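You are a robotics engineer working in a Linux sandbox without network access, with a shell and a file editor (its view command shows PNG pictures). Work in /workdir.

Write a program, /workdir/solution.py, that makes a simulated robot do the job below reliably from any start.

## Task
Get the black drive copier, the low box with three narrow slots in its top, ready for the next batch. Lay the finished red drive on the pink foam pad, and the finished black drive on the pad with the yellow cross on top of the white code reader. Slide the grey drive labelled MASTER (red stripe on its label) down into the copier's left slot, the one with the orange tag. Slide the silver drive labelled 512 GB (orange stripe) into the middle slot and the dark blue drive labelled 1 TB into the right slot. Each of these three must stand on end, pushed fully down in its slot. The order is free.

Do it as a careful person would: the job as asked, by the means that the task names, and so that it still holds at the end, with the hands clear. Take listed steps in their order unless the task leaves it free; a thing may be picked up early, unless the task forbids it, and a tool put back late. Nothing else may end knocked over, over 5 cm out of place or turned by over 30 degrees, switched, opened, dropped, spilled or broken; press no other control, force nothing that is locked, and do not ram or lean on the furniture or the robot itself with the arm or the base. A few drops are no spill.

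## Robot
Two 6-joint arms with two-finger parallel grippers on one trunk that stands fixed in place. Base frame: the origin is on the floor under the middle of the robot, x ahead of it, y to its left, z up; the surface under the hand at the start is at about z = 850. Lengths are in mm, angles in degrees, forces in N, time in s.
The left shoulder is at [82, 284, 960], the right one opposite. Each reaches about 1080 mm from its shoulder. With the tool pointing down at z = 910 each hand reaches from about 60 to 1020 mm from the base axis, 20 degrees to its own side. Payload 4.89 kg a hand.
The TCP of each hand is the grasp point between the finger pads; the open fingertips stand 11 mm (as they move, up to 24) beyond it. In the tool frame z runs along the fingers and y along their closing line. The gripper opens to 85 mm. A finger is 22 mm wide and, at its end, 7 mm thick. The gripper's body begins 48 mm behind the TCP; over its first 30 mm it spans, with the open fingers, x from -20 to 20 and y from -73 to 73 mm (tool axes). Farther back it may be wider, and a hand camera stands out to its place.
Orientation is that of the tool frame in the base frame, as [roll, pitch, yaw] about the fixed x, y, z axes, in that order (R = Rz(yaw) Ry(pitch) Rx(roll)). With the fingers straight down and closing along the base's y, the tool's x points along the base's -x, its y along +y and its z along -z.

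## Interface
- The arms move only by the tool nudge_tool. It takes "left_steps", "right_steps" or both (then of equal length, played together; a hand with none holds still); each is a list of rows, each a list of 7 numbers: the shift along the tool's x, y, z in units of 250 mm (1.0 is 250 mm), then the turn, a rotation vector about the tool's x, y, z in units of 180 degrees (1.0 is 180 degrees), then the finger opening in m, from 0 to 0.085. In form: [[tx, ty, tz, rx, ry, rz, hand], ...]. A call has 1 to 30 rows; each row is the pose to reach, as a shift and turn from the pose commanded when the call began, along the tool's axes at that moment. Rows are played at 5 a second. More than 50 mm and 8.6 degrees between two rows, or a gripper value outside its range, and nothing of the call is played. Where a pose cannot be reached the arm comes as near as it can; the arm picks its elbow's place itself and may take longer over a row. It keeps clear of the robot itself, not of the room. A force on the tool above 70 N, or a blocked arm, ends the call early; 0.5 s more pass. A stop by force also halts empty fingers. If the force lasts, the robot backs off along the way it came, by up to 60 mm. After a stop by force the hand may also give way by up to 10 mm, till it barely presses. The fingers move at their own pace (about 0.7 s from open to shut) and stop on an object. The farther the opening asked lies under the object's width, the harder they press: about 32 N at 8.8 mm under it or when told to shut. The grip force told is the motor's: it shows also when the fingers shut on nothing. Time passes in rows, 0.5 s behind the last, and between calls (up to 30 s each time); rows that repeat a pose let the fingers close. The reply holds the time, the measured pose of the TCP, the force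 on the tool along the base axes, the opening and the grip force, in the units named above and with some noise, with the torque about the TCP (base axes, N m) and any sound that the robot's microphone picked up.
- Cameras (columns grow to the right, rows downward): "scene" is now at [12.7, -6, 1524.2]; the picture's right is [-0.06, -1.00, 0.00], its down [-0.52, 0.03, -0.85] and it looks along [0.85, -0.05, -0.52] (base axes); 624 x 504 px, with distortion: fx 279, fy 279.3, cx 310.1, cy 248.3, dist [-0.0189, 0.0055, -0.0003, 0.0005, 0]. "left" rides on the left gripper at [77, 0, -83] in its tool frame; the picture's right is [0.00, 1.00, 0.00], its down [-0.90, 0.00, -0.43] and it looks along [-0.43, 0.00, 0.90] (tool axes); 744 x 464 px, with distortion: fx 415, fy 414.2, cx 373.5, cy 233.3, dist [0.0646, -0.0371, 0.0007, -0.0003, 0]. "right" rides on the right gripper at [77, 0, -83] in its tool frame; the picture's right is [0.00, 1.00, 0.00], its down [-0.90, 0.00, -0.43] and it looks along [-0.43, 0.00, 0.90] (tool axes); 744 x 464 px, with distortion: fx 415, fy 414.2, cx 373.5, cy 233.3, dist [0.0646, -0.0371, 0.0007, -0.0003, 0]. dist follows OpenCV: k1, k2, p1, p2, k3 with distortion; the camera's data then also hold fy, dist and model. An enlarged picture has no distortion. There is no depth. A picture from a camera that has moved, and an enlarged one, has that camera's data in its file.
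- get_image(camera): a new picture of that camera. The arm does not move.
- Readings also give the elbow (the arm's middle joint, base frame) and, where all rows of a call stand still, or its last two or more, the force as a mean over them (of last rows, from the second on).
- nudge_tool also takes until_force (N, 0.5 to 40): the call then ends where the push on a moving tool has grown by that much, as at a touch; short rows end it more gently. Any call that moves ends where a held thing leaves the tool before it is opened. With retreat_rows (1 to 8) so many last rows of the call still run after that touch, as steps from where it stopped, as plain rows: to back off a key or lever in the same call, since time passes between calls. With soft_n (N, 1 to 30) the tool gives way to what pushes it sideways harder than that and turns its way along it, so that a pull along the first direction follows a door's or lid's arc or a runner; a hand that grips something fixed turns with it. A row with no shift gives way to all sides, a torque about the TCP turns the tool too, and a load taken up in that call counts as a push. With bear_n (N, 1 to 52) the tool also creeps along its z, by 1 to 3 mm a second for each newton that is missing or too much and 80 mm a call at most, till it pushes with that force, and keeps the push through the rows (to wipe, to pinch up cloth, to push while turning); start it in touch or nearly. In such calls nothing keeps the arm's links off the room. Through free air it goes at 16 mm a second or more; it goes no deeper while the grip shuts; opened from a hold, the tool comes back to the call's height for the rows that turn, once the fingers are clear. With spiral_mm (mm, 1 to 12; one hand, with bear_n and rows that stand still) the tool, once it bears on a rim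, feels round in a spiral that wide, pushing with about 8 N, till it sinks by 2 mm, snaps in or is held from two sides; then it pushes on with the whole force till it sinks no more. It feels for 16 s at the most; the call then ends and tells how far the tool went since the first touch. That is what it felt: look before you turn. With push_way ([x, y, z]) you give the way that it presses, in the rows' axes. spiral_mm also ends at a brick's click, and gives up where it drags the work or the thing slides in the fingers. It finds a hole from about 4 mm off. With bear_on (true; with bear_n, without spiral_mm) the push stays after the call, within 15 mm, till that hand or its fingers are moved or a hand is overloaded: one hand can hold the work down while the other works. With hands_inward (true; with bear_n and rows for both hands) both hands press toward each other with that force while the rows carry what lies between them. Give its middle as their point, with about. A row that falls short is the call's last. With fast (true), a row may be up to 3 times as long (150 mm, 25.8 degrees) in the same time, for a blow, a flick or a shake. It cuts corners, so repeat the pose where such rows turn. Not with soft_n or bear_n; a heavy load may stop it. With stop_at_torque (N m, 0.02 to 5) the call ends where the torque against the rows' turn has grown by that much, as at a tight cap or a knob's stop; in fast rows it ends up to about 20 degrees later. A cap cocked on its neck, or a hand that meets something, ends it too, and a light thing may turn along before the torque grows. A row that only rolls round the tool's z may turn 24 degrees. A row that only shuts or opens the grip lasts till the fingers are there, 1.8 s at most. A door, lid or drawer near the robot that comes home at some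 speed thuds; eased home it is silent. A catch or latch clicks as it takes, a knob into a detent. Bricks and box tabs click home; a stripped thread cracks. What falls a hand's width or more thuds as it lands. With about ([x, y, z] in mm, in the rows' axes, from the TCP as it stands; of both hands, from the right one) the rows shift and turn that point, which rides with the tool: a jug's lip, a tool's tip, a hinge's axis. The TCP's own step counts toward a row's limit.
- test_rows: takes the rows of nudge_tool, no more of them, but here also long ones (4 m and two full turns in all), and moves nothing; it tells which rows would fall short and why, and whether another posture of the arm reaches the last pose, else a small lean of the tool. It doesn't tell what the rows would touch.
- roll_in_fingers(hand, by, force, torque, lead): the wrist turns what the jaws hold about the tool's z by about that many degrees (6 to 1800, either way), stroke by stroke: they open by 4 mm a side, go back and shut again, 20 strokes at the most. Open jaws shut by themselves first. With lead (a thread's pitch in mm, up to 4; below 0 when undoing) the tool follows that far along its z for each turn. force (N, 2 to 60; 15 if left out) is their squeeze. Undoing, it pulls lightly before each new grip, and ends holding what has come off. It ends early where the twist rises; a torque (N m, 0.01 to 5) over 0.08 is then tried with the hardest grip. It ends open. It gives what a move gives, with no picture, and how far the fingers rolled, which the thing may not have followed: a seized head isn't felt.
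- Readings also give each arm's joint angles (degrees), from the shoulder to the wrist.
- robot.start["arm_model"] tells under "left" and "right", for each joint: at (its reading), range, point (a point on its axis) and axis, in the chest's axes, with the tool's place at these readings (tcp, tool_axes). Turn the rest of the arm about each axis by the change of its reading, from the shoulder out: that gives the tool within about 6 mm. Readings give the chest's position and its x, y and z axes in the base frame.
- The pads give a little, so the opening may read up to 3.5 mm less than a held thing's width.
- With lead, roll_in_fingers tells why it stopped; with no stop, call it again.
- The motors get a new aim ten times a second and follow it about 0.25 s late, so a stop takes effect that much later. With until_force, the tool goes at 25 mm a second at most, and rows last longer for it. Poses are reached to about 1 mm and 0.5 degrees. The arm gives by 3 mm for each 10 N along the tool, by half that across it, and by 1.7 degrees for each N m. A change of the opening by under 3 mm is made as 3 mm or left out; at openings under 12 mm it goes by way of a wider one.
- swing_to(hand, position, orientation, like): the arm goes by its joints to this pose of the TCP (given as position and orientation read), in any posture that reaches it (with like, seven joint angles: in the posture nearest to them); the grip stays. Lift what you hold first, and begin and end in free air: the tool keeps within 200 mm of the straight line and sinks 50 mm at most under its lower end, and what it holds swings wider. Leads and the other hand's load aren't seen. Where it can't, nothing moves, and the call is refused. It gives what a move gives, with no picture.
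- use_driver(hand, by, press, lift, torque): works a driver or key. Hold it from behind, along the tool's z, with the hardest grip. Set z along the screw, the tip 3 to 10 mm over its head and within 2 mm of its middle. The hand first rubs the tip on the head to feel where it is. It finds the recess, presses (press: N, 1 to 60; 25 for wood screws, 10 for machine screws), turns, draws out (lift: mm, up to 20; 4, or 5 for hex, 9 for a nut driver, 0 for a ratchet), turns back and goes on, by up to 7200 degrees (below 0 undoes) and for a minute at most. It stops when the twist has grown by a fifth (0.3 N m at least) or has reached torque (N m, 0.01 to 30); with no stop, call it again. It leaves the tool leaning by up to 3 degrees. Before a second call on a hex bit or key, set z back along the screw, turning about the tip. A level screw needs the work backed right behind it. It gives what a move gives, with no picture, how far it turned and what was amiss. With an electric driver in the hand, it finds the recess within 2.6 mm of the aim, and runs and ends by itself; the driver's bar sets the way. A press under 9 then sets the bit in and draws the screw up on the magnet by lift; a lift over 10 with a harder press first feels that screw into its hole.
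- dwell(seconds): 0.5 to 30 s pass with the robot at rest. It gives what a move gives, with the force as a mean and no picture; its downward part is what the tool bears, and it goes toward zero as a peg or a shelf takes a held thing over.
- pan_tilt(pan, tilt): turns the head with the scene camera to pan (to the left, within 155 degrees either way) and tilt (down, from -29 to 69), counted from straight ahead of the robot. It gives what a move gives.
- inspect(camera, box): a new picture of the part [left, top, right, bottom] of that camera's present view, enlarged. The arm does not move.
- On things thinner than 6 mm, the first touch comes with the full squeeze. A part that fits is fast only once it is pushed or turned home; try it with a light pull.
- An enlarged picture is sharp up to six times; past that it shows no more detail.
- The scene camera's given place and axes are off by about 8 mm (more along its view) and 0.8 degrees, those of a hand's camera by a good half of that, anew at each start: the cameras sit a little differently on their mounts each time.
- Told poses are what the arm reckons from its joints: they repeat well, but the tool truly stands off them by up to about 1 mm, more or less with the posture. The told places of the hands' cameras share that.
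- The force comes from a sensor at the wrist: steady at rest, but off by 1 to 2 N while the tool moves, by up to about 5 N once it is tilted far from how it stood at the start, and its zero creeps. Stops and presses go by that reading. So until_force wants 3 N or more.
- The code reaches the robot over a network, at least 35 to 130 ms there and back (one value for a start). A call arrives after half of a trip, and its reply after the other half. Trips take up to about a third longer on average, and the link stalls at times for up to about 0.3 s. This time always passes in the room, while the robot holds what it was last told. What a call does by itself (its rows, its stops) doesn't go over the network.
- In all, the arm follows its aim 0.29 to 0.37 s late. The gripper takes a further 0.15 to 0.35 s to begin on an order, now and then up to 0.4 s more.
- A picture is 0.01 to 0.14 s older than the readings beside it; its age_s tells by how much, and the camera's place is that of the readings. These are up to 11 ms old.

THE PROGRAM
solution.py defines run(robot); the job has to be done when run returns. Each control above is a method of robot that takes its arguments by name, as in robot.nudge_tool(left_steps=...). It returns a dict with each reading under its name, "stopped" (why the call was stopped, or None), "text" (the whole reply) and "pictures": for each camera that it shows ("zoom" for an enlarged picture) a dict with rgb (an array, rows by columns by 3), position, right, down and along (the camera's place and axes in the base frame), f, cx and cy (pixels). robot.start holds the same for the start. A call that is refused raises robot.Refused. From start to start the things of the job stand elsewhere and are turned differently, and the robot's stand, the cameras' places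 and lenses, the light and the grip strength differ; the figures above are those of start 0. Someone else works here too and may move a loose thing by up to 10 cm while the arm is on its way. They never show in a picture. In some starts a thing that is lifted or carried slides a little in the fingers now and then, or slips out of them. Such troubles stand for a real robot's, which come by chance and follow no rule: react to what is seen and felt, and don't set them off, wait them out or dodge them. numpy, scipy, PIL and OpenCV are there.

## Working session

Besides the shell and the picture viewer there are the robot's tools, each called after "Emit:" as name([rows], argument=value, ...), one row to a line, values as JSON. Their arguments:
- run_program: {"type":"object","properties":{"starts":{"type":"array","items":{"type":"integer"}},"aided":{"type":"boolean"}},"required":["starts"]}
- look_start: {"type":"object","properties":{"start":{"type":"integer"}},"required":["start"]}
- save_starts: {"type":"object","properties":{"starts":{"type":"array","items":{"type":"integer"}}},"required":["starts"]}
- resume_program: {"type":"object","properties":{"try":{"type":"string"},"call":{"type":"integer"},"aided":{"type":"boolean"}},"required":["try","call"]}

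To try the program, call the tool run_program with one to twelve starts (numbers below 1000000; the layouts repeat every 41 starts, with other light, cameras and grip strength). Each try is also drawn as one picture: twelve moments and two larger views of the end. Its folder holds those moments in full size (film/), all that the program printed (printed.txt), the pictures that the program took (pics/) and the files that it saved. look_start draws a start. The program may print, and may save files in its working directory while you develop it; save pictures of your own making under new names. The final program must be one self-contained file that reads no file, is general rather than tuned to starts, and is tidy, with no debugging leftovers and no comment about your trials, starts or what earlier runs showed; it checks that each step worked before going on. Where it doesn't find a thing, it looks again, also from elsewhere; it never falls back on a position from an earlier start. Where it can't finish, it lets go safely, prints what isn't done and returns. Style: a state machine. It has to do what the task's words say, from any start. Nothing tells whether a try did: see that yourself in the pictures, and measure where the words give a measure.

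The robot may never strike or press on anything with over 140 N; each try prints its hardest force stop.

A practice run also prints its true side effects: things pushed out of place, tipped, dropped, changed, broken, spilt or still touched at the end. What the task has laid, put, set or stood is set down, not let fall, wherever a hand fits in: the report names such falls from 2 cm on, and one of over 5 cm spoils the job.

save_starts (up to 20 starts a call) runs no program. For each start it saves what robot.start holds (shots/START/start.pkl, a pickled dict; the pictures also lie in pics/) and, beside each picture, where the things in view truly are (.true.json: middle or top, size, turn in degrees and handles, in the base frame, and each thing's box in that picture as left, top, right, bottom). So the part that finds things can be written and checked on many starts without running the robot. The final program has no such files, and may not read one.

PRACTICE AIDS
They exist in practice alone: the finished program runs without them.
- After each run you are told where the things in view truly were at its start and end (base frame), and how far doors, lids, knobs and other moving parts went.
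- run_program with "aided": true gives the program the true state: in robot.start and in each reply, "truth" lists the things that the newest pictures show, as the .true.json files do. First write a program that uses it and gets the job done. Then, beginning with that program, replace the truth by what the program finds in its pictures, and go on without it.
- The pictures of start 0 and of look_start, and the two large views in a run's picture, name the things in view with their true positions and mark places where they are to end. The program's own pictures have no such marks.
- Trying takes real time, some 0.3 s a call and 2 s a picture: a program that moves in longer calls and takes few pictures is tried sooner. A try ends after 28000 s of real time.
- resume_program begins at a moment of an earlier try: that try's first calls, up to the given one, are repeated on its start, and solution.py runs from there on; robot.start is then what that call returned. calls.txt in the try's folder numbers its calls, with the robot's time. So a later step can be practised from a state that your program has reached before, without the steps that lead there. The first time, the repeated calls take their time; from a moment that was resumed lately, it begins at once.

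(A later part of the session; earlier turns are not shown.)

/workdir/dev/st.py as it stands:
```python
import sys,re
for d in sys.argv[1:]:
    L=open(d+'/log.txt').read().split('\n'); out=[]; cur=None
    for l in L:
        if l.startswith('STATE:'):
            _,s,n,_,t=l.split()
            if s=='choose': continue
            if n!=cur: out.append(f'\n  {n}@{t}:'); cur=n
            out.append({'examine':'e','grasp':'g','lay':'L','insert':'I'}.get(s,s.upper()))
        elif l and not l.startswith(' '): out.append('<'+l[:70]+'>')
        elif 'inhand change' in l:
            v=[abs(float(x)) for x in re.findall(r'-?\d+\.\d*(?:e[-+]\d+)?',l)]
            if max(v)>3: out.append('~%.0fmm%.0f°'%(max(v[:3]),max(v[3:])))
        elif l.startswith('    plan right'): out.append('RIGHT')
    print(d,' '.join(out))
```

Emit:
run_program(starts=[1,9,4,5,6,17], aided=true)

```text
start 1: the program ran to its end; ended at 316 s after 200 calls; force stops 0; side effects: none; picture: runs/015_start1/film.png
truly, at the start (base frame, mm): solid-state drive middle [840.0, 83.0, 935.0], turned -92.0 degrees; antistatic foam pad middle [641.0, -14.0, 863.0]; solid-state drive middle [836.0, -27.0, 935.0], turned -92.0 degrees; code reader pad top [649.0, -325.0, 912.0], turned -92.0 degrees; solid-state drive middle [599.0, 341.0, 855.0], turned -58.0 degrees; solid-state drive middle [669.0, 203.0, 855.0], turned -16.0 degrees; solid-state drive middle [578.0, 100.0, 855.0], turned -15.0 degrees; solvent dispenser middle [765.0, 326.0, 894.0], turned -92.0 degrees; cleanroom wiper middle [667.0, 475.0, 853.0], its own corners [[612.0, 527.0, 851.0], [610.0, 522.0, 851.0], [614.0, 520.0, 852.0], [621.0, 524.0, 854.0]], 30% lying open; pen middle [662.0, -120.0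, 855.0], turned -6.0 degrees; desiccator door middle [870.0, 505.0, 1114.0], turned to 0.0 degrees (shut 0.0, open 105.0); drive copier power switch middle [737.0, -59.0, 885.0], turned to 7.0 degrees (shut -7.0, open 7.0); desiccator nitrogen valve middle [833.0, 375.0, 900.0], turned to -0.0 degrees (shut 0.0, open 90.0); code reader scan button middle [572.0, -354.0, 886.0], slid to -0.0 (shut 0.0, open 2.0); drive copier stop button middle [741.0, 14.0, 896.0], slid to -0.0 (shut 0.0, open 2.0); memory card middle [635.0, 591.0, 852.0], turned -82.0 degrees
truly, at the end (base frame, mm): solid-state drive middle [642.0, -13.0, 880.0], turned -1.0 degrees; antistatic foam pad middle [641.0, -14.0, 863.0]; solid-state drive middle [650.0, -323.0, 917.0], turned -2.0 degrees; code reader pad top [649.0, -325.0, 912.0], turned -92.0 degrees; solid-state drive middle [844.0, 193.0, 940.0], turned -2.0 degrees; drive copier source slot top [844.0, 193.0, 890.0], turned -92.0 degrees; solid-state drive middle [840.0, 83.0, 940.0], turned -2.0 degrees; drive copier middle slot top [840.0, 83.0, 890.0], turned -92.0 degrees; solid-state drive middle [836.0, -27.0, 940.0], turned 177.0 degrees; code reader scan button middle [572.0, -354.0, 886.0], slid to -0.0 (shut 0.0, open 2.0); memory card middle [635.0, 591.0, 852.0], turned -82.0 degrees; cleanroom wiper middle [667.0, 475.0, 853.0], its own corners [[612.0, 527.0, 851.0], [610.0, 522.0, 851.0], [614.0, 520.0, 852.0], [621.0, 524.0, 854.0]], 30% lying open
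truly, parts that move: desiccator door turns from 0 (shut) to 105 (open) degrees: 0 at the start, 0 to 0 on the way, 0 at the end; drive copier power switch turns from -7 (shut) to 7 (open) degrees: 7 at the start, 7 to 7 on the way, 7 at the end; desiccator nitrogen valve turns from 0 (shut) to 90 (open) degrees: -0 at the start, -0 to -0 on the way, -0 at the end; code reader scan button slides from 0 (shut) to 2 (open) mm: -0 at the start, -0 to -0 on the way, -0 at the end; drive copier stop button slides from 0 (shut) to 2 (open) mm: -0 at the start, -0 to -0 on the way, -0 at the end; drive copier start button slides from 0 (shut) to 2 (open) mm: -0 at the start, -0 to -0 on the way, -0 at the end; drive copier mode dial turns from -60 (shut) to 60 (open) degrees: -60 at the start, -60 to -60 on the way, -60 at the end; desiccator power switch turns from -7 (shut) to 7 (open) degrees: 7 at the start, 7 to 7 on the way, 7 at the end
PRESS (master): the fingertips missed the drive
All five drives are in place.

start 9: the program ran to its end; ended at 293 s after 177 calls; force stops 0; side effects: none; picture: runs/015_start9/film.png
truly, at the start (base frame, mm): solid-state drive middle [809.0, 132.0, 935.0], turned -85.0 degrees; antistatic foam pad middle [625.0, 10.0, 863.0]; solid-state drive middle [819.0, 23.0, 935.0], turned -85.0 degrees; code reader pad top [673.0, -297.0, 912.0], turned -85.0 degrees; solid-state drive middle [542.0, 361.0, 855.0], turned 153.0 degrees; drive copier source slot top [800.0, 242.0, 890.0], turned -85.0 degrees; solid-state drive middle [549.0, 240.0, 855.0], turned -167.0 degrees; solid-state drive middle [618.0, 97.0, 855.0], turned 6.0 degrees; desiccator door middle [784.0, 555.0, 1114.0], turned to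 0.0 degrees (shut 0.0, open 105.0); solvent dispenser middle [703.0, 364.0, 894.0], turned -85.0 degrees; desiccator nitrogen valve middle [765.0, 421.0, 900.0], turned to -0.0 degrees (shut 0.0, open 90.0); desiccator power switch middle [791.0, 526.0, 896.0], turned to 7.0 degrees (shut -7.0, open 7.0); antistatic brush middle [709.0, 521.0, 857.0], turned -82.0 degrees; cleanroom wiper middle [587.0, 498.0, 853.0], its own corners [[525.0, 544.0, 851.0], [524.0, 538.0, 851.0], [529.0, 537.0, 852.0], [535.0, 541.0, 854.0]], 30% lying open; memory module middle [954.0, 477.0, 1122.0], turned 3.0 degrees; flash drive middle [596.0, 605.0, 855.0], turned -93.0 degrees
truly, at the end (base frame, mm): solid-state drive middle [623.0, 10.0, 880.0], turned 8.0 degrees; antistatic foam pad middle [625.0, 10.0, 863.0]; solid-state drive middle [670.0, -294.0, 917.0], turned -85.0 degrees; code reader pad top [673.0, -297.0, 912.0], turned -85.0 degrees; solid-state drive middle [800.0, 242.0, 940.0], turned -179.0 degrees; drive copier source slot top [800.0, 242.0, 890.0], turned -85.0 degrees; solid-state drive middle [810.0, 132.0, 940.0], turned 5.0 degrees; drive copier middle slot top [809.0, 132.0, 890.0], turned -85.0 degrees; solid-state drive middle [819.0, 24.0, 940.0], turned 2.0 degrees; code reader scan button middle [600.0, -336.0, 886.0], slid to -0.0 (shut 0.0, open 2.0); cleanroom wiper middle [587.0, 498.0, 853.0], its own corners [[525.0, 544.0, 851.0], [524.0, 538.0, 851.0], [529.0, 537.0, 852.0], [535.0, 541.0, 854.0]], 30% lying open; memory card middle [540.0, 610.0, 852.0], turned -75.0 degrees; desiccator door middle [784.0, 555.0, 1114.0], turned to 0.0 degrees (shut 0.0, open 105.0); flash drive middle [596.0, 605.0, 855.0], turned -93.0 degrees
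truly, parts that move: desiccator door turns from 0 (shut) to 105 (open) degrees: 0 at the start, 0 to 0 on the way, 0 at the end; desiccator nitrogen valve turns from 0 (shut) to 90 (open) degrees: -0 at the start, -0 to -0 on the way, -0 at the end; desiccator power switch turns from -7 (shut) to 7 (open) degrees: 7 at the start, 7 to 7 on the way, 7 at the end; drive copier power switch turns from -7 (shut) to 7 (open) degrees: 7 at the start, 7 to 7 on the way, 7 at the end; drive copier stop button slides from 0 (shut) to 2 (open) mm: -0 at the start, -0 to -0 on the way, -0 at the end; drive copier start button slides from 0 (shut) to 2 (open) mm: -0 at the start, -0 to -0 on the way, -0 at the end; code reader scan button slides from 0 (shut) to 2 (open) mm: -0 at the start, -0 to -0 on the way, -0 at the end; drive copier mode dial turns from -60 (shut) to 60 (open) degrees: -60 at the start, -60 to -60 on the way, -60 at the end
All five drives are in place.

start 4: the program ran to its end; ended at 311 s after 187 calls; force stops 0; side effects: none; picture: runs/015_start4/film.png
truly, at the start (base frame, mm): solid-state drive middle [792.0, 143.0, 935.0], turned -84.0 degrees; antistatic foam pad middle [609.0, 19.0, 863.0]; solid-state drive middle [803.0, 34.0, 935.0], turned -84.0 degrees; code reader pad top [660.0, -287.0, 912.0], turned -84.0 degrees; solid-state drive middle [582.0, 363.0, 855.0], turned 25.0 degrees; solid-state drive middle [530.0, 248.0, 855.0], turned 4.0 degrees; solid-state drive middle [597.0, 139.0, 855.0], turned 6.0 degrees; solvent dispenser middle [683.0, 374.0, 894.0], turned -84.0 degrees; pen middle [644.0, -83.0, 855.0], turned 2.0 degrees; cleanroom wiper middle [565.0, 507.0, 853.0], its own corners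 [[504.0, 552.0, 851.0], [503.0, 546.0, 851.0], [508.0, 545.0, 852.0], [514.0, 549.0, 854.0]], 30% lying open; desiccator door middle [763.0, 566.0, 1114.0], turned to 0.0 degrees (shut 0.0, open 105.0); drive copier power switch middle [710.0, -11.0, 885.0], turned to 7.0 degrees (shut -7.0, open 7.0); drive copier stop button middle [704.0, 61.0, 896.0], slid to -0.0 (shut 0.0, open 2.0); drive copier mode dial middle [685.0, 166.0, 891.0], turned to -60.0 degrees (shut -60.0, open 60.0); code reader scan button middle [588.0, -327.0, 886.0], slid to -0.0 (shut 0.0, open 2.0); desiccator nitrogen valve middle [745.0, 431.0, 900.0], turned to -0.0 degrees (shut 0.0, open 90.0)
truly, at the end (base frame, mm): solid-state drive middle [609.0, 20.0, 880.0], turned 8.0 degrees; antistatic foam pad middle [609.0, 19.0, 863.0]; solid-state drive middle [662.0, -287.0, 917.0], turned -85.0 degrees; code reader pad top [660.0, -287.0, 912.0], turned -84.0 degrees; solid-state drive middle [782.0, 253.0, 940.0], turned -173.0 degrees; drive copier source slot top [781.0, 253.0, 890.0], turned -84.0 degrees; solid-state drive middle [793.0, 143.0, 940.0], turned -54.0 degrees; drive copier middle slot top [792.0, 143.0, 890.0], turned -84.0 degrees; solid-state drive middle [802.0, 36.0, 940.0], turned -139.0 degrees; cleanroom wiper middle [565.0, 507.0, 853.0], its own corners [[504.0, 552.0, 851.0], [503.0, 546.0, 851.0], [508.0, 545.0, 852.0], [514.0, 549.0, 854.0]], 30% lying open; code reader scan button middle [588.0, -327.0, 886.0], slid to -0.0 (shut 0.0, open 2.0); memory card middle [518.0, 618.0, 852.0], turned -74.0 degrees; desiccator door middle [763.0, 566.0, 1114.0], turned to 0.0 degrees (shut 0.0, open 105.0); flash drive middle [574.0, 614.0, 855.0], turned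 -92.0 degrees; solvent dispenser middle [683.0, 374.0, 894.0], turned -84.0 degrees
truly, parts that move: desiccator door turns from 0 (shut) to 105 (open) degrees: 0 at the start, 0 to 0 on the way, 0 at the end; drive copier power switch turns from -7 (shut) to 7 (open) degrees: 7 at the start, 7 to 7 on the way, 7 at the end; drive copier stop button slides from 0 (shut) to 2 (open) mm: -0 at the start, -0 to -0 on the way, -0 at the end; drive copier mode dial turns from -60 (shut) to 60 (open) degrees: -60 at the start, -60 to -60 on the way, -60 at the end; code reader scan button slides from 0 (shut) to 2 (open) mm: -0 at the start, -0 to -0 on the way, -0 at the end; desiccator nitrogen valve turns from 0 (shut) to 90 (open) degrees: -0 at the start, -0 to -0 on the way, -0 at the end; drive copier start button slides from 0 (shut) to 2 (open) mm: -0 at the start, -0 to -0 on the way, -0 at the end; desiccator power switch turns from -7 (shut) to 7 (open) degrees: 7 at the start, 7 to 7 on the way, 7 at the end
All five drives are in place.

start 5: the program ran to its end; ended at 322 s after 191 calls; force stops 0; side effects: none; picture: runs/015_start5/film.png
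truly, at the start (base frame, mm): solid-state drive middle [802.0, 116.0, 935.0], turned -90.0 degrees; antistatic foam pad middle [606.0, 12.0, 863.0]; solid-state drive middle [801.0, 6.0, 935.0], turned -90.0 degrees; code reader pad top [623.0, -298.0, 912.0], turned -90.0 degrees; solid-state drive middle [565.0, 345.0, 855.0], turned 95.0 degrees; solid-state drive middle [608.0, 237.0, 855.0], turned -1.0 degrees; solid-state drive middle [553.0, 111.0, 855.0], turned -76.0 degrees; solvent dispenser middle [719.0, 356.0, 894.0], turned -90.0 degrees; drive copier mode dial middle [698.0, 150.0, 891.0], turned to -60.0 degrees (shut -60.0, open 60.0); desiccator nitrogen valve middle [786.0, 407.0, 900.0], turned to -0.0 degrees (shut 0.0, open 90.0); cleanroom wiper middle [616.0, 502.0, 853.0], its own corners [[560.0, 553.0, 851.0], [558.0, 548.0, 851.0], [563.0, 546.0, 852.0], [570.0, 550.0, 854.0]], 30% lying open; desiccator door middle [819.0, 539.0, 1114.0], turned to 0.0 degrees (shut 0.0, open 105.0); drive copier start button middle [706.0, 85.0, 896.0], slid to -0.0 (shut 0.0, open 2.0); antistatic brush middle [740.0, 512.0, 857.0], turned -87.0 degrees; drive copier stop button middle [705.0, 44.0, 896.0], slid to -0.0 (shut 0.0, open 2.0); code reader scan button middle [547.0, -329.0, 886.0], slid to -0.0 (shut 0.0, open 2.0)
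truly, at the end (base frame, mm): solid-state drive middle [606.0, 12.0, 880.0], turned 2.0 degrees; antistatic foam pad middle [606.0, 12.0, 863.0]; solid-state drive middle [623.0, -297.0, 917.0], turned -1.0 degrees; code reader pad top [623.0, -298.0, 912.0], turned -90.0 degrees; solid-state drive middle [803.0, 225.0, 940.0], turned 95.0 degrees; drive copier source slot top [803.0, 226.0, 890.0], turned -90.0 degrees; solid-state drive middle [802.0, 116.0, 940.0], turned -1.0 degrees; drive copier middle slot top [802.0, 116.0, 890.0], turned -90.0 degrees; solid-state drive middle [801.0, 6.0, 940.0], turned 180.0 degrees; code reader scan button middle [547.0, -329.0, 886.0], slid to -0.0 (shut 0.0, open 2.0); cleanroom wiper middle [616.0, 502.0, 853.0], its own corners [[560.0, 553.0, 851.0], [558.0, 548.0, 851.0], [563.0, 546.0, 852.0], [570.0, 550.0, 854.0]], 30% lying open; memory card middle [581.0, 618.0, 852.0], turned -80.0 degrees
truly, parts that move: drive copier mode dial turns from -60 (shut) to 60 (open) degrees: -60 at the start, -60 to -60 on the way, -60 at the end; desiccator nitrogen valve turns from 0 (shut) to 90 (open) degrees: -0 at the start, -0 to -0 on the way, -0 at the end; desiccator door turns from 0 (shut) to 105 (open) degrees: 0 at the start, 0 to 0 on the way, 0 at the end; drive copier start button slides from 0 (shut) to 2 (open) mm: -0 at the start, -0 to -0 on the way, -0 at the end; drive copier stop button slides from 0 (shut) to 2 (open) mm: -0 at the start, -0 to -0 on the way, -0 at the end; code reader scan button slides from 0 (shut) to 2 (open) mm: -0 at the start, -0 to -0 on the way, -0 at the end; drive copier power switch turns from -7 (shut) to 7 (open) degrees: 7 at the start, 7 to 7 on the way, 7 at the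 end; desiccator power switch turns from -7 (shut) to 7 (open) degrees: 7 at the start, 7 to 7 on the way, 7 at the end
All five drives are in place.

start 6: the program ran to its end; ended at 377 s after 217 calls; force stops 0; side effects: none; picture: runs/015_start6/film.png
truly, at the start (base frame, mm): solid-state drive middle [857.0, 25.0, 935.0], turned -92.0 degrees; antistatic foam pad middle [658.0, -73.0, 863.0]; solid-state drive middle [853.0, -85.0, 935.0], turned -92.0 degrees; code reader pad top [667.0, -383.0, 912.0], turned -92.0 degrees; solid-state drive middle [654.0, 307.0, 855.0], turned 167.0 degrees; solid-state drive middle [676.0, 185.0, 855.0], turned 79.0 degrees; solid-state drive middle [598.0, 49.0, 855.0], turned 48.0 degrees; pen middle [679.0, -179.0, 855.0], turned -6.0 degrees; code reader scan button middle [590.0, -413.0, 886.0], slid to -0.0 (shut 0.0, open 2.0); drive copier power switch middle [753.0, -117.0, 885.0], turned to 7.0 degrees (shut -7.0, open 7.0); drive copier stop button middle [758.0, -44.0, 896.0], slid to -0.0 (shut 0.0, open 2.0); drive copier start button middle [760.0, -3.0, 896.0], slid to -0.0 (shut 0.0, open 2.0); drive copier mode dial middle [754.0, 62.0, 891.0], turned to -60.0 degrees (shut -60.0, open 60.0); solvent dispenser middle [780.0, 268.0, 894.0], turned -92.0 degrees; cleanroom wiper middle [681.0, 416.0, 853.0], its own corners [[626.0, 469.0, 851.0], [624.0, 464.0, 851.0], [629.0, 462.0, 852.0], [636.0, 465.0, 854.0]], 30% lying open; desiccator nitrogen valve middle [849.0, 317.0, 900.0], turned to -0.0 degrees (shut 0.0, open 90.0)
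truly, at the end (base frame, mm): solid-state drive middle [659.0, -72.0, 880.0], turned 0.0 degrees; antistatic foam pad middle [658.0, -73.0, 863.0]; solid-state drive middle [667.0, -381.0, 917.0], turned -93.0 degrees; code reader pad top [667.0, -383.0, 912.0], turned -92.0 degrees; solid-state drive middle [861.0, 135.0, 940.0], turned 174.0 degrees; drive copier source slot top [860.0, 135.0, 890.0], turned -92.0 degrees; solid-state drive middle [856.0, 25.0, 940.0], turned 178.0 degrees; drive copier middle slot top [857.0, 25.0, 890.0], turned -92.0 degrees; solid-state drive middle [852.0, -85.0, 940.0], turned 178.0 degrees; code reader scan button middle [590.0, -413.0, 886.0], slid to -0.0 (shut 0.0, open 2.0); memory card middle [649.0, 533.0, 852.0], turned -82.0 degrees
truly, parts that move: code reader scan button slides from 0 (shut) to 2 (open) mm: -0 at the start, -0 to -0 on the way, -0 at the end; drive copier power switch turns from -7 (shut) to 7 (open) degrees: 7 at the start, 7 to 7 on the way, 7 at the end; drive copier stop button slides from 0 (shut) to 2 (open) mm: -0 at the start, -0 to -0 on the way, -0 at the end; drive copier start button slides from 0 (shut) to 2 (open) mm: -0 at the start, -0 to -0 on the way, -0 at the end; drive copier mode dial turns from -60 (shut) to 60 (open) degrees: -60 at the start, -60 to -60 on the way, -60 at the end; desiccator nitrogen valve turns from 0 (shut) to 90 (open) degrees: -0 at the start, -0 to -0 on the way, -0 at the end; desiccator power switch turns from -7 (shut) to 7 (open) degrees: 7 at the start, 7 to 7 on the way, 7 at the end; desiccator door turns from 0 (shut) to 105 (open) degrees: 0 at the start, 0 to 0 on the way, 0 at the end
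LAY (silver): the drive left the fingers
LAY (blue): the drive left the fingers
LAY (master): the drive left the fingers
All five drives are in place.

start 17: the program ran to its end; ended at 322 s after 187 calls; force stops 0; side effects: none; picture: runs/015_start17/film.png
truly, at the start (base frame, mm): solid-state drive middle [807.0, -1.0, 935.0], turned -95.0 degrees; antistatic foam pad middle [604.0, -90.0, 863.0]; solid-state drive middle [798.0, -111.0, 935.0], turned -95.0 degrees; code reader pad top [599.0, -401.0, 912.0], turned -95.0 degrees; solid-state drive middle [631.0, 239.0, 855.0], turned -3.0 degrees; solid-state drive middle [623.0, 134.0, 855.0], turned -6.0 degrees; solid-state drive middle [568.0, 33.0, 855.0], turned 22.0 degrees; solvent dispenser middle [742.0, 245.0, 894.0], turned -95.0 degrees; desiccator door middle [855.0, 419.0, 1114.0], turned to 0.0 degrees (shut 0.0, open 105.0); cleanroom wiper middle [650.0, 397.0, 853.0], its own corners [[598.0, 452.0, 851.0], [595.0, 447.0, 851.0], [600.0, 445.0, 852.0], [607.0, 448.0, 854.0]], 30% lying open; desiccator nitrogen valve middle [813.0, 290.0, 900.0], turned to -0.0 degrees (shut 0.0, open 90.0); pen middle [621.0, -197.0, 855.0], turned -9.0 degrees; antistatic brush middle [774.0, 398.0, 857.0], turned -92.0 degrees; drive copier power switch middle [698.0, -139.0, 885.0], turned to 7.0 degrees (shut -7.0, open 7.0); desiccator power switch middle [856.0, 390.0, 896.0], turned to 7.0 degrees (shut -7.0, open 7.0); code reader scan button middle [521.0, -427.0, 886.0], slid to -0.0 (shut 0.0, open 2.0)
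truly, at the end (base frame, mm): solid-state drive middle [604.0, -90.0, 880.0], turned -2.0 degrees; antistatic foam pad middle [604.0, -91.0, 863.0]; solid-state drive middle [600.0, -400.0, 917.0], turned -95.0 degrees; code reader pad top [599.0, -401.0, 912.0], turned -95.0 degrees; solid-state drive middle [816.0, 108.0, 940.0], turned 175.0 degrees; drive copier source slot top [816.0, 108.0, 890.0], turned -95.0 degrees; solid-state drive middle [807.0, -1.0, 940.0], turned -5.0 degrees; drive copier middle slot top [807.0, -1.0, 890.0], turned -95.0 degrees; solid-state drive middle [798.0, -111.0, 940.0], turned -5.0 degrees; code reader scan button middle [521.0, -427.0, 886.0], slid to -0.0 (shut 0.0, open 2.0); memory card middle [623.0, 515.0, 852.0], turned -85.0 degrees; cleanroom wiper middle [650.0, 397.0, 853.0], its own corners [[598.0, 452.0, 851.0], [595.0, 447.0, 851.0], [600.0, 445.0, 852.0], [607.0, 448.0, 854.0]], 30% lying open
truly, parts that move: desiccator door turns from 0 (shut) to 105 (open) degrees: 0 at the start, 0 to 0 on the way, 0 at the end; desiccator nitrogen valve turns from 0 (shut) to 90 (open) degrees: -0 at the start, -0 to -0 on the way, -0 at the end; drive copier power switch turns from -7 (shut) to 7 (open) degrees: 7 at the start, 7 to 7 on the way, 7 at the end; desiccator power switch turns from -7 (shut) to 7 (open) degrees: 7 at the start, 7 to 7 on the way, 7 at the end; code reader scan button slides from 0 (shut) to 2 (open) mm: -0 at the start, -0 to -0 on the way, -0 at the end; drive copier stop button slides from 0 (shut) to 2 (open) mm: -0 at the start, -0 to -0 on the way, -0 at the end; drive copier start button slides from 0 (shut) to 2 (open) mm: -0 at the start, -0 to -0 on the way, -0 at the end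; drive copier mode dial turns from -60 (shut) to 60 (open) degrees: -60 at the start, -60 to -60 on the way, -60 at the end
All five drives are in place.
```

```bash
cd /workdir && python3 dev/st.py runs/015_*; awk '/STATE: insert master/{f=1} f{print; n++} n>52{exit}' runs/015_start1/log.txt | grep -v get_image | cut -c1-175
```

```text
runs/015_start1 
  None@0: SURVEY 
  red@29.6: e g L 
  black@61.6: e g L 
  silver@91.8: e g L e g I PRESS 
  blue@161.5: e g L e g I PRESS 
  master@227.9: e g L e g I PRESS CHECK e PRESS <PRESS (master): the fingertips missed the drive> RECOVER e CHECK <All five drives are in place.>
runs/015_start17 
  None@0: SURVEY 
  red@32.6: e g L 
  black@66.5: e g L 
  silver@97.6: e g L e g I PRESS 
  blue@173.2: e g L e g I PRESS 
  master@243.9: e g L e g I PRESS CHECK <All five drives are in place.>
runs/015_start4 
  None@0: SURVEY 
  red@29.4: e g L 
  black@63.0: e g L 
  silver@92.3: e g L e g I PRESS 
  blue@165.2: e g L e g I PRESS 
  master@235.1: e g L e g I PRESS CHECK <All five drives are in place.>
runs/015_start5 
  None@0: SURVEY 
  red@31.2: e g L 
  black@65.9: e g e g L 
  silver@106.9: e g L e g I PRESS 
  blue@180.8: e g L e g I PRESS 
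  master@249.3: e g L e g I PRESS CHECK <All five drives are in place.>
runs/015_start6 
  None@0: SURVEY 
  red@31.3: e g L 
  black@65.6: e g L 
  silver@96.2: e g L <LAY (silver): the drive left the fingers> RECOVER SEARCH e g L e g I ~4mm3° PRESS 
  blue@197.1: e g L <LAY (blue): the drive left the fingers> RECOVER SEARCH e g L e g I PRESS 
  master@298.4: e g L <LAY (master): the drive left the fingers> RECOVER SEARCH e g I ~5mm0° PRESS CHECK <All five drives are in place.>
runs/015_start9 
  None@0: SURVEY 
  red@32.1: e g L 
  black@65.5: e g L 
  silver@96.0: e g I PRESS 
  blue@142.0: e DRAG e g L e g I PRESS 
  master@223.0: e g L e g I PRESS CHECK <All five drives are in place.>
STATE: insert master t 263.7
 #164 t268.6 l n20 [829.0, 193.9, 1025.0] [179.7, 45.4, 177.4] F[-2.4, -0.9, 1.4] g69.9/23.6  
    find other [ 844.6  193.6 1005.2] yaw 62.1 tilt 90.1 like 0.83 sup 0.95 err [0.6 0.6 0.2] tyaw 10.0 ttilt 91
    inhand change [ 0.   0.2  0.2 -0.  -0.   0. ]
    find slot [845.  193.  929.8] yaw -2.5 tilt 0.2 like 0.90 sup 0.92 err [ 1.  -0.  39.8] tyaw -92.0 ttilt None
 #166 t270.0 l n2 [828.8, 193.1, 1013.2] [-179.6, 45.4, 178.0] F[-1.4, -0.6, 2.2] g69.9/23.0  
    find other [844.2 192.4 993.7] yaw -83.5 tilt 90.1 like 0.83 sup 0.98 err [ 0.2  0.4 -0.3] tyaw -38.0 ttilt 91
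    inhand change [-0.3  0.3  0.2 -0.  -0.   0. ]
    find slot [844.8 193.  929.9] yaw -2.6 tilt 0.1 like 0.83 sup 0.96 err [ 0.8 -0.  39.9] tyaw -92.0 ttilt None
 #168 t271.4 l n2 [830.1, 193.9, 1005.3] [179.7, 45.4, 176.9] F[-0.8, -0.4, 2.1] g69.9/22.9  
 #169 t274.2 l n11 [829.3, 193.6, 985.9] [179.7, 45.4, 176.9] F[-1.9, -0.9, 2.1] g69.9/22.8 {'until_force': 12} 
    find other [844.6 193.3 966. ] yaw 83.0 tilt 90.0 like 0.86 sup 0.98 err [0.6 0.3 0. ] tyaw 10.0 ttilt 91
    inhand change [ 0.3 -0.4  0.1  0.  -0.  -0. ]
 #171 t277.7 l n13 [829.2, 193.3, 959.5] [-180.0, 46.2, 177.7] F[-2.0, -1.1, 16.1] g69.9/23.3 {'until_force': 22} 
 #172 t278.6 l n1 [829.2, 193.3, 959.5] [-180.0, 46.2, 177.7] F[-1.5, -0.5, 3.6] g69.9/22.2  
 #173 t279.9 l n1 [829.3, 193.3, 959.5] [-180.0, 46.2, 177.7] F[-1.4, -0.5, 2.7] g80.2/0.1  
 #174 t281.3 l n4 [796.4, 194.9, 991.0] [-180.0, 46.2, 177.7] F[-1.2, -0.5, 2.3] g80.2/0.1  
    label master [844.1 193.3 939.9] yaw 2.2 tilt 90.9 like 0.90 sup 1.00 err [ 0.1  0.3 -0.1] tyaw -2.0 ttilt 92
STATE: press master t 281.3
 #176 t284.2 l n10 [843.4, 193.1, 1033.6] [179.9, -0.1, -179.9] F[-0.7, -0.5, 0.5] g0.0/17.4  
 #177 t286.8 l n12 [843.3, 193.0, 1013.8] [179.9, 0.0, -179.9] F[-0.7, -0.3, 1.4] g0.0/17.9 {'until_force': 5} stopped in row 10 (left hand): touch
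 #178 t289.1 l n11 [844.6, 193.0, 1013.6] [-179.7, 0.4, -179.9] F[-1.3, -0.7, 4.3] g0.0/17.3 {'until_force': 35} stopped in row 9 (left hand): touch
 #179 t290.4 l n3 [843.4, 192.9, 1037.6] [-179.7, -0.1, -179.9] F[-0.7, -0.4, -0.1] g0.0/17.6  
 #180 t292.3 l n6 [814.3, 193.3, 1037.7] [-179.8, 30.7, 178.5] F[-0.5, -0.4, 1.6] g85.1/0.0  
    label master [844.6 193.1 939.3] yaw -9.1 tilt 90.1 like 0.94 sup 0.96 err [ 0.6  0.1 -0.7] tyaw -2.0 ttilt 90
STATE: choose master t 292.3
STATE: check master t 292.3
 #182 t296.2 l n15 [380.2, 459.7, 1203.0] [179.9, 0.1, 180.0] F[-0.4, -0.4, 0.3] g85.1/0.0  
 #183 inspect {'camera': 'scene', 'box': [267, 204, 371, 288]}
    label red [644.7 -12.8 877.2] yaw -0.6 tilt 0.9 like 0.97 sup 0.90 err [ 2.7  0.2 -2.8] tyaw -1.0 ttilt 0
    foam None
 #184 inspect {'camera': 'scene', 'box': [367, 183, 489, 282]}
    label black [ 650.  -321.1  915.9] yaw -2.5 tilt 0.3 like 0.96 sup 1.00 err [ 0.   1.9 -1.1] tyaw -2.0 ttilt 0
 #185 inspect {'camera': 'scene', 'box': [233, 151, 337, 235]}
    label silver [840.8  83.1 939.2] yaw 3.2 tilt 90.9 like 0.88 sup 1.00 err [ 0.8  0.1 -0.8] tyaw -2.0 ttilt 90
 #186 inspect {'camera': 'scene', 'box': [269, 151, 373, 235]}
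    label blue [839.5 -26.9 937.5] yaw -2.4 tilt 90.9 like 0.95 sup 1.00 err [ 3.5  0.1 -2.5] tyaw 177.0 ttilt 90
 #187 inspect {'camera': 'scene', 'box': [199, 151, 303, 235]}
    label master [861.1 196.8 932.5] yaw 13.1 tilt 97.0 like 0.94 sup 0.96 err [17.1  3.8 -7.5] tyaw -2.0 ttilt 90
STATE: choose master t 296.2
STATE: examine master t 296.2
 #188 t301.6 l n15 [826.4, 198.5, 1025.6] [179.5, 33.1, -180.0] F[-1.6, -0.3, 1.8] g85.1/0.1  
    label master [843.6 193.1 962.1] yaw -8.8 tilt 99.3 like 0.69 sup 0.74 err [-0.4  0.1 22.1] tyaw -2.0 ttilt 90
STATE: press master t 301.6
 #190 t304.1 l n6 [835.5, 194.9, 1056.3] [-179.8, 0.3, 180.0] F[-0.5, -0.3, 0.1] g0.0/18.3  
 #191 t307.4 l n13 [835.7, 195.1, 1022.2] [-179.8, -0.3, -179.9] F[-0.7, -0.4, 0.5] g0.0/19.0 {'until_force': 5} 
PRESS (master): the fingertips missed the drive
```

View /workdir/runs/015_start6/film.png

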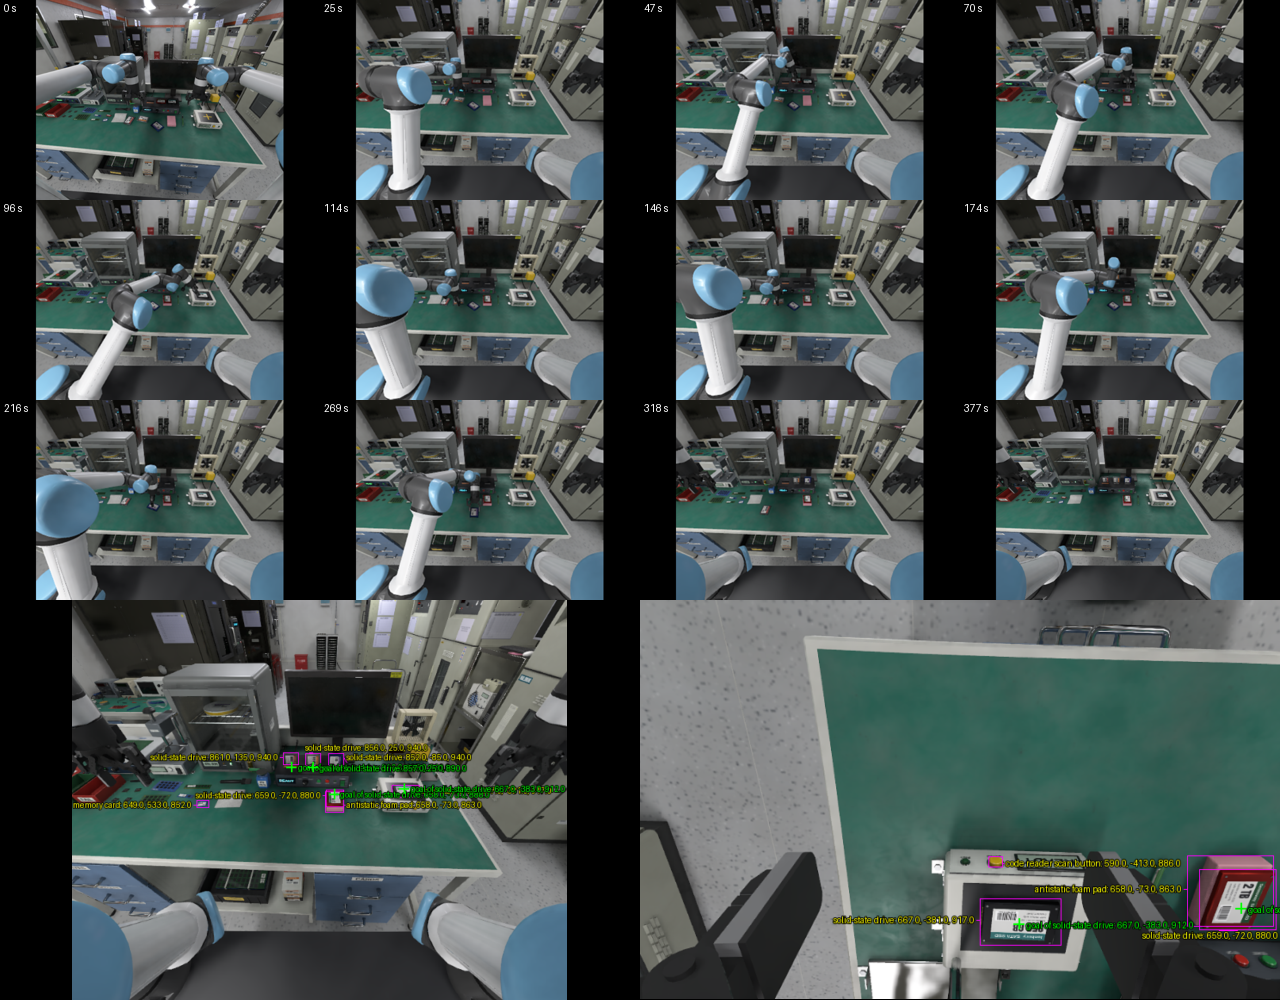

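```bash
cd /workdir && awk '/STATE: examine black/{f=1} f{print; n++} n>42{exit}' runs/015_start5/log.txt | grep -v get_image | cut -c1-175; awk '/STATE: grasp silver/{f=1} f{print; n++} n>24{exit}' runs/015_start6/log.txt | grep -v get_image | cut -c1-235
```

```text
STATE: examine black t 65.9
 #38 t72.5 l n27 [798.2, 6.5, 1036.4] [-179.8, 14.7, -180.0] F[-0.6, 0.4, -0.5] g84.9/0.1  
    label black [800.3   5.1 934.6] yaw -90.6 tilt 0.2 like 0.97 sup 1.00 err [-0.7 -0.9 -0.4] tyaw -90.0 ttilt 0
    plan left [-20.    0.   15.  -61.6  -0.  169.1] 81 reader [-5.   0.   4.8] yaw 0.0 tilt 0.0 cpu 0.6
STATE: grasp black t 72.5
 #40 t77.5 l n17 [801.2, 25.6, 985.4] [179.6, 39.9, 89.3] F[-1.5, -1.8, -0.5] g80.9/0.1  
    label black [818.9  74.  934.9] yaw -92.3 tilt 0.2 like 0.82 sup 0.64 err [-0.1 -1.  -0.1] tyaw -92.0 ttilt 0
STATE: choose black t 77.5
STATE: examine black t 77.5
 #42 t82.2 l n17 [816.5, 73.2, 1037.6] [-180.0, 14.7, -179.9] F[-0.6, 0.3, -0.5] g84.9/0.1  
    label black [818.8  74.6 934.7] yaw -92.4 tilt 0.1 like 0.96 sup 1.00 err [-0.2 -0.4 -0.3] tyaw -92.0 ttilt 0
    plan left [-20.    0.   15.  -61.6  -0.  169.1] 81 reader [-5.   0.   4.8] yaw 0.0 tilt 0.0 cpu 0.6
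STATE: grasp black t 82.2
 #44 t87.2 l n17 [819.8, 94.8, 984.3] [179.9, 40.2, 87.5] F[-1.1, -1.4, -1.0] g80.9/0.1  
    label black [818.8  74.  935.4] yaw -92.3 tilt 0.1 like 0.92 sup 1.00 err [-0.2 -1.   0.4] tyaw -92.0 ttilt 0
 #46 t88.9 l n2 [819.9, 94.4, 978.9] [179.9, 39.7, 87.5] F[-1.2, -1.4, -0.6] g80.9/0.0  
 #47 t91.1 l n7 [819.3, 93.8, 949.5] [-179.5, 40.2, 87.9] F[-1.2, -1.5, -0.4] g80.9/0.0 {'until_force': 6} 
 #48 t92.5 l n1 [819.2, 94.1, 950.3] [-179.7, 40.2, 87.8] F[-0.8, -0.4, 1.5] g70.1/37.8  
 #49 t94.2 l n4 [818.9, 94.1, 967.3] [-179.5, 40.2, 87.9] F[-1.2, -1.6, -1.8] g70.1/37.8  
    find other [818.1  73.4 952. ] yaw -92.3 tilt 0.1 like 0.72 sup 0.88 err [-0.9 -1.6 -0. ] tyaw -92.0 ttilt 0
    find other None
    find other None
    find other None
    find other None
    inhand change [ 0. -0.  0. -0. -0. -0.]
STATE: lay black t 94.2
 #51 t100.7 l n25 [603.4, -297.5, 948.0] [-179.9, 40.4, 179.2] F[-1.5, 0.2, -0.9] g70.1/37.7  
    find other [ 623.7 -297.8  933. ] yaw -0.9 tilt 0.3 like 0.77 sup 0.93 err [-0.3 -0.8 -0. ] tyaw -1.0 ttilt 0
    find other None
    find other None
    find other None
    find other None
    inhand change [ 0. -0.  0. -0. -0. -0.]
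 #53 t103.9 l n10 [602.5, -297.8, 931.9] [-179.7, 40.4, 179.3] F[-1.4, 0.3, 1.0] g70.1/38.1 {'until_force': 5} stopped in row 9 (left hand): touch
 #54 t105.3 l n1 [602.4, -297.8, 931.9] [-179.7, 40.4, 179.3] F[-1.5, 0.0, 0.0] g80.0/0.1  
 #55 t106.9 l n4 [573.9, -296.7, 966.2] [-179.7, 40.4, 179.3] F[-1.2, 0.0, -0.6] g80.0/0.0  
STATE: grasp silver t 101.2
 #56 t105.5 l n15 [675.2, 184.5, 901.4] [-179.8, -0.3, 79.2] F[-0.4, -0.4, 0.2] g80.7/0.1  
    label silver [675.9 185.1 854.4] yaw 78.9 tilt 0.2 like 0.86 sup 0.88 err [-0.1  0.1 -0.6] tyaw 79.0 ttilt 0
 #58 t107.0 l n2 [676.4, 185.8, 893.6] [-179.9, 0.2, 78.8] F[-0.4, 0.0, 0.3] g80.7/0.0  
 #59 t109.1 l n7 [676.3, 184.7, 866.4] [179.7, 0.1, 78.8] F[-0.3, 0.2, -0.3] g80.7/0.0 {'until_force': 6} 
 #60 t110.5 l n1 [676.2, 184.7, 866.8] [179.8, 0.0, 78.8] F[-0.6, 0.1, 0.8] g69.9/29.8  
 #61 t112.0 l n4 [676.0, 184.9, 884.6] [179.7, 0.1, 78.8] F[-0.3, -0.6, -1.2] g69.9/28.5  
    find other [676.1 185.4 872.4] yaw 78.9 tilt 0.2 like 0.85 sup 0.95 err [ 0.1  0.4 -0.6] tyaw 79.0 ttilt 0
    inhand change [ 0.2  0.   0.1 -0.  -0.2  0. ]
STATE: lay silver t 112.0
 #63 t114.2 l n15 [614.6, 190.5, 884.5] [179.6, 0.3, 121.6] F[0.1, 0.0, -0.3] g58.1/0.0  stopped in row 7 (left hand): the held thing left the tool; the commanded pose is now the measured one
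LAY (silver): the drive left the fingers
STATE: recover silver t 114.2
 #64 t115.5 l n1 [614.5, 190.5, 884.4] [179.6, 0.2, 121.7] F[0.0, -0.1, 0.0] g84.8/0.0  
 #65 t117.0 l n4 [614.3, 190.6, 929.9] [179.6, 0.3, 121.7] F[0.1, -0.4, -0.4] g84.8/0.0  
STATE: search silver t 117.0
 #66 t120.2 l n13 [379.6, 461.8, 1199.8] [-179.8, 0.1, 179.8] F[-0.4, -0.4, -0.6] g84.8/0.2  
 #67 inspect {'camera': 'scene', 'box': [165, 203, 320, 329]}
    label silver None
    label silver [646.8 187.7 855.2] yaw 97.8 tilt 0.3 like 0.89 sup 0.95 err [-0.2 -0.3  0.2] tyaw 98.0 ttilt 0
    label silver [646.9 187.8 855.1] yaw 97.8 tilt 0.3 like 0.89 sup 0.95 err [-0.1 -0.2  0.1] tyaw 98.0 ttilt 0
    label silver [653.5 189.4 857.6] yaw 104.5 tilt 93.4 like 0.87 sup 0.81 err [6.5 1.4 2.6] tyaw 98.0 ttilt 0
    label silver None
```

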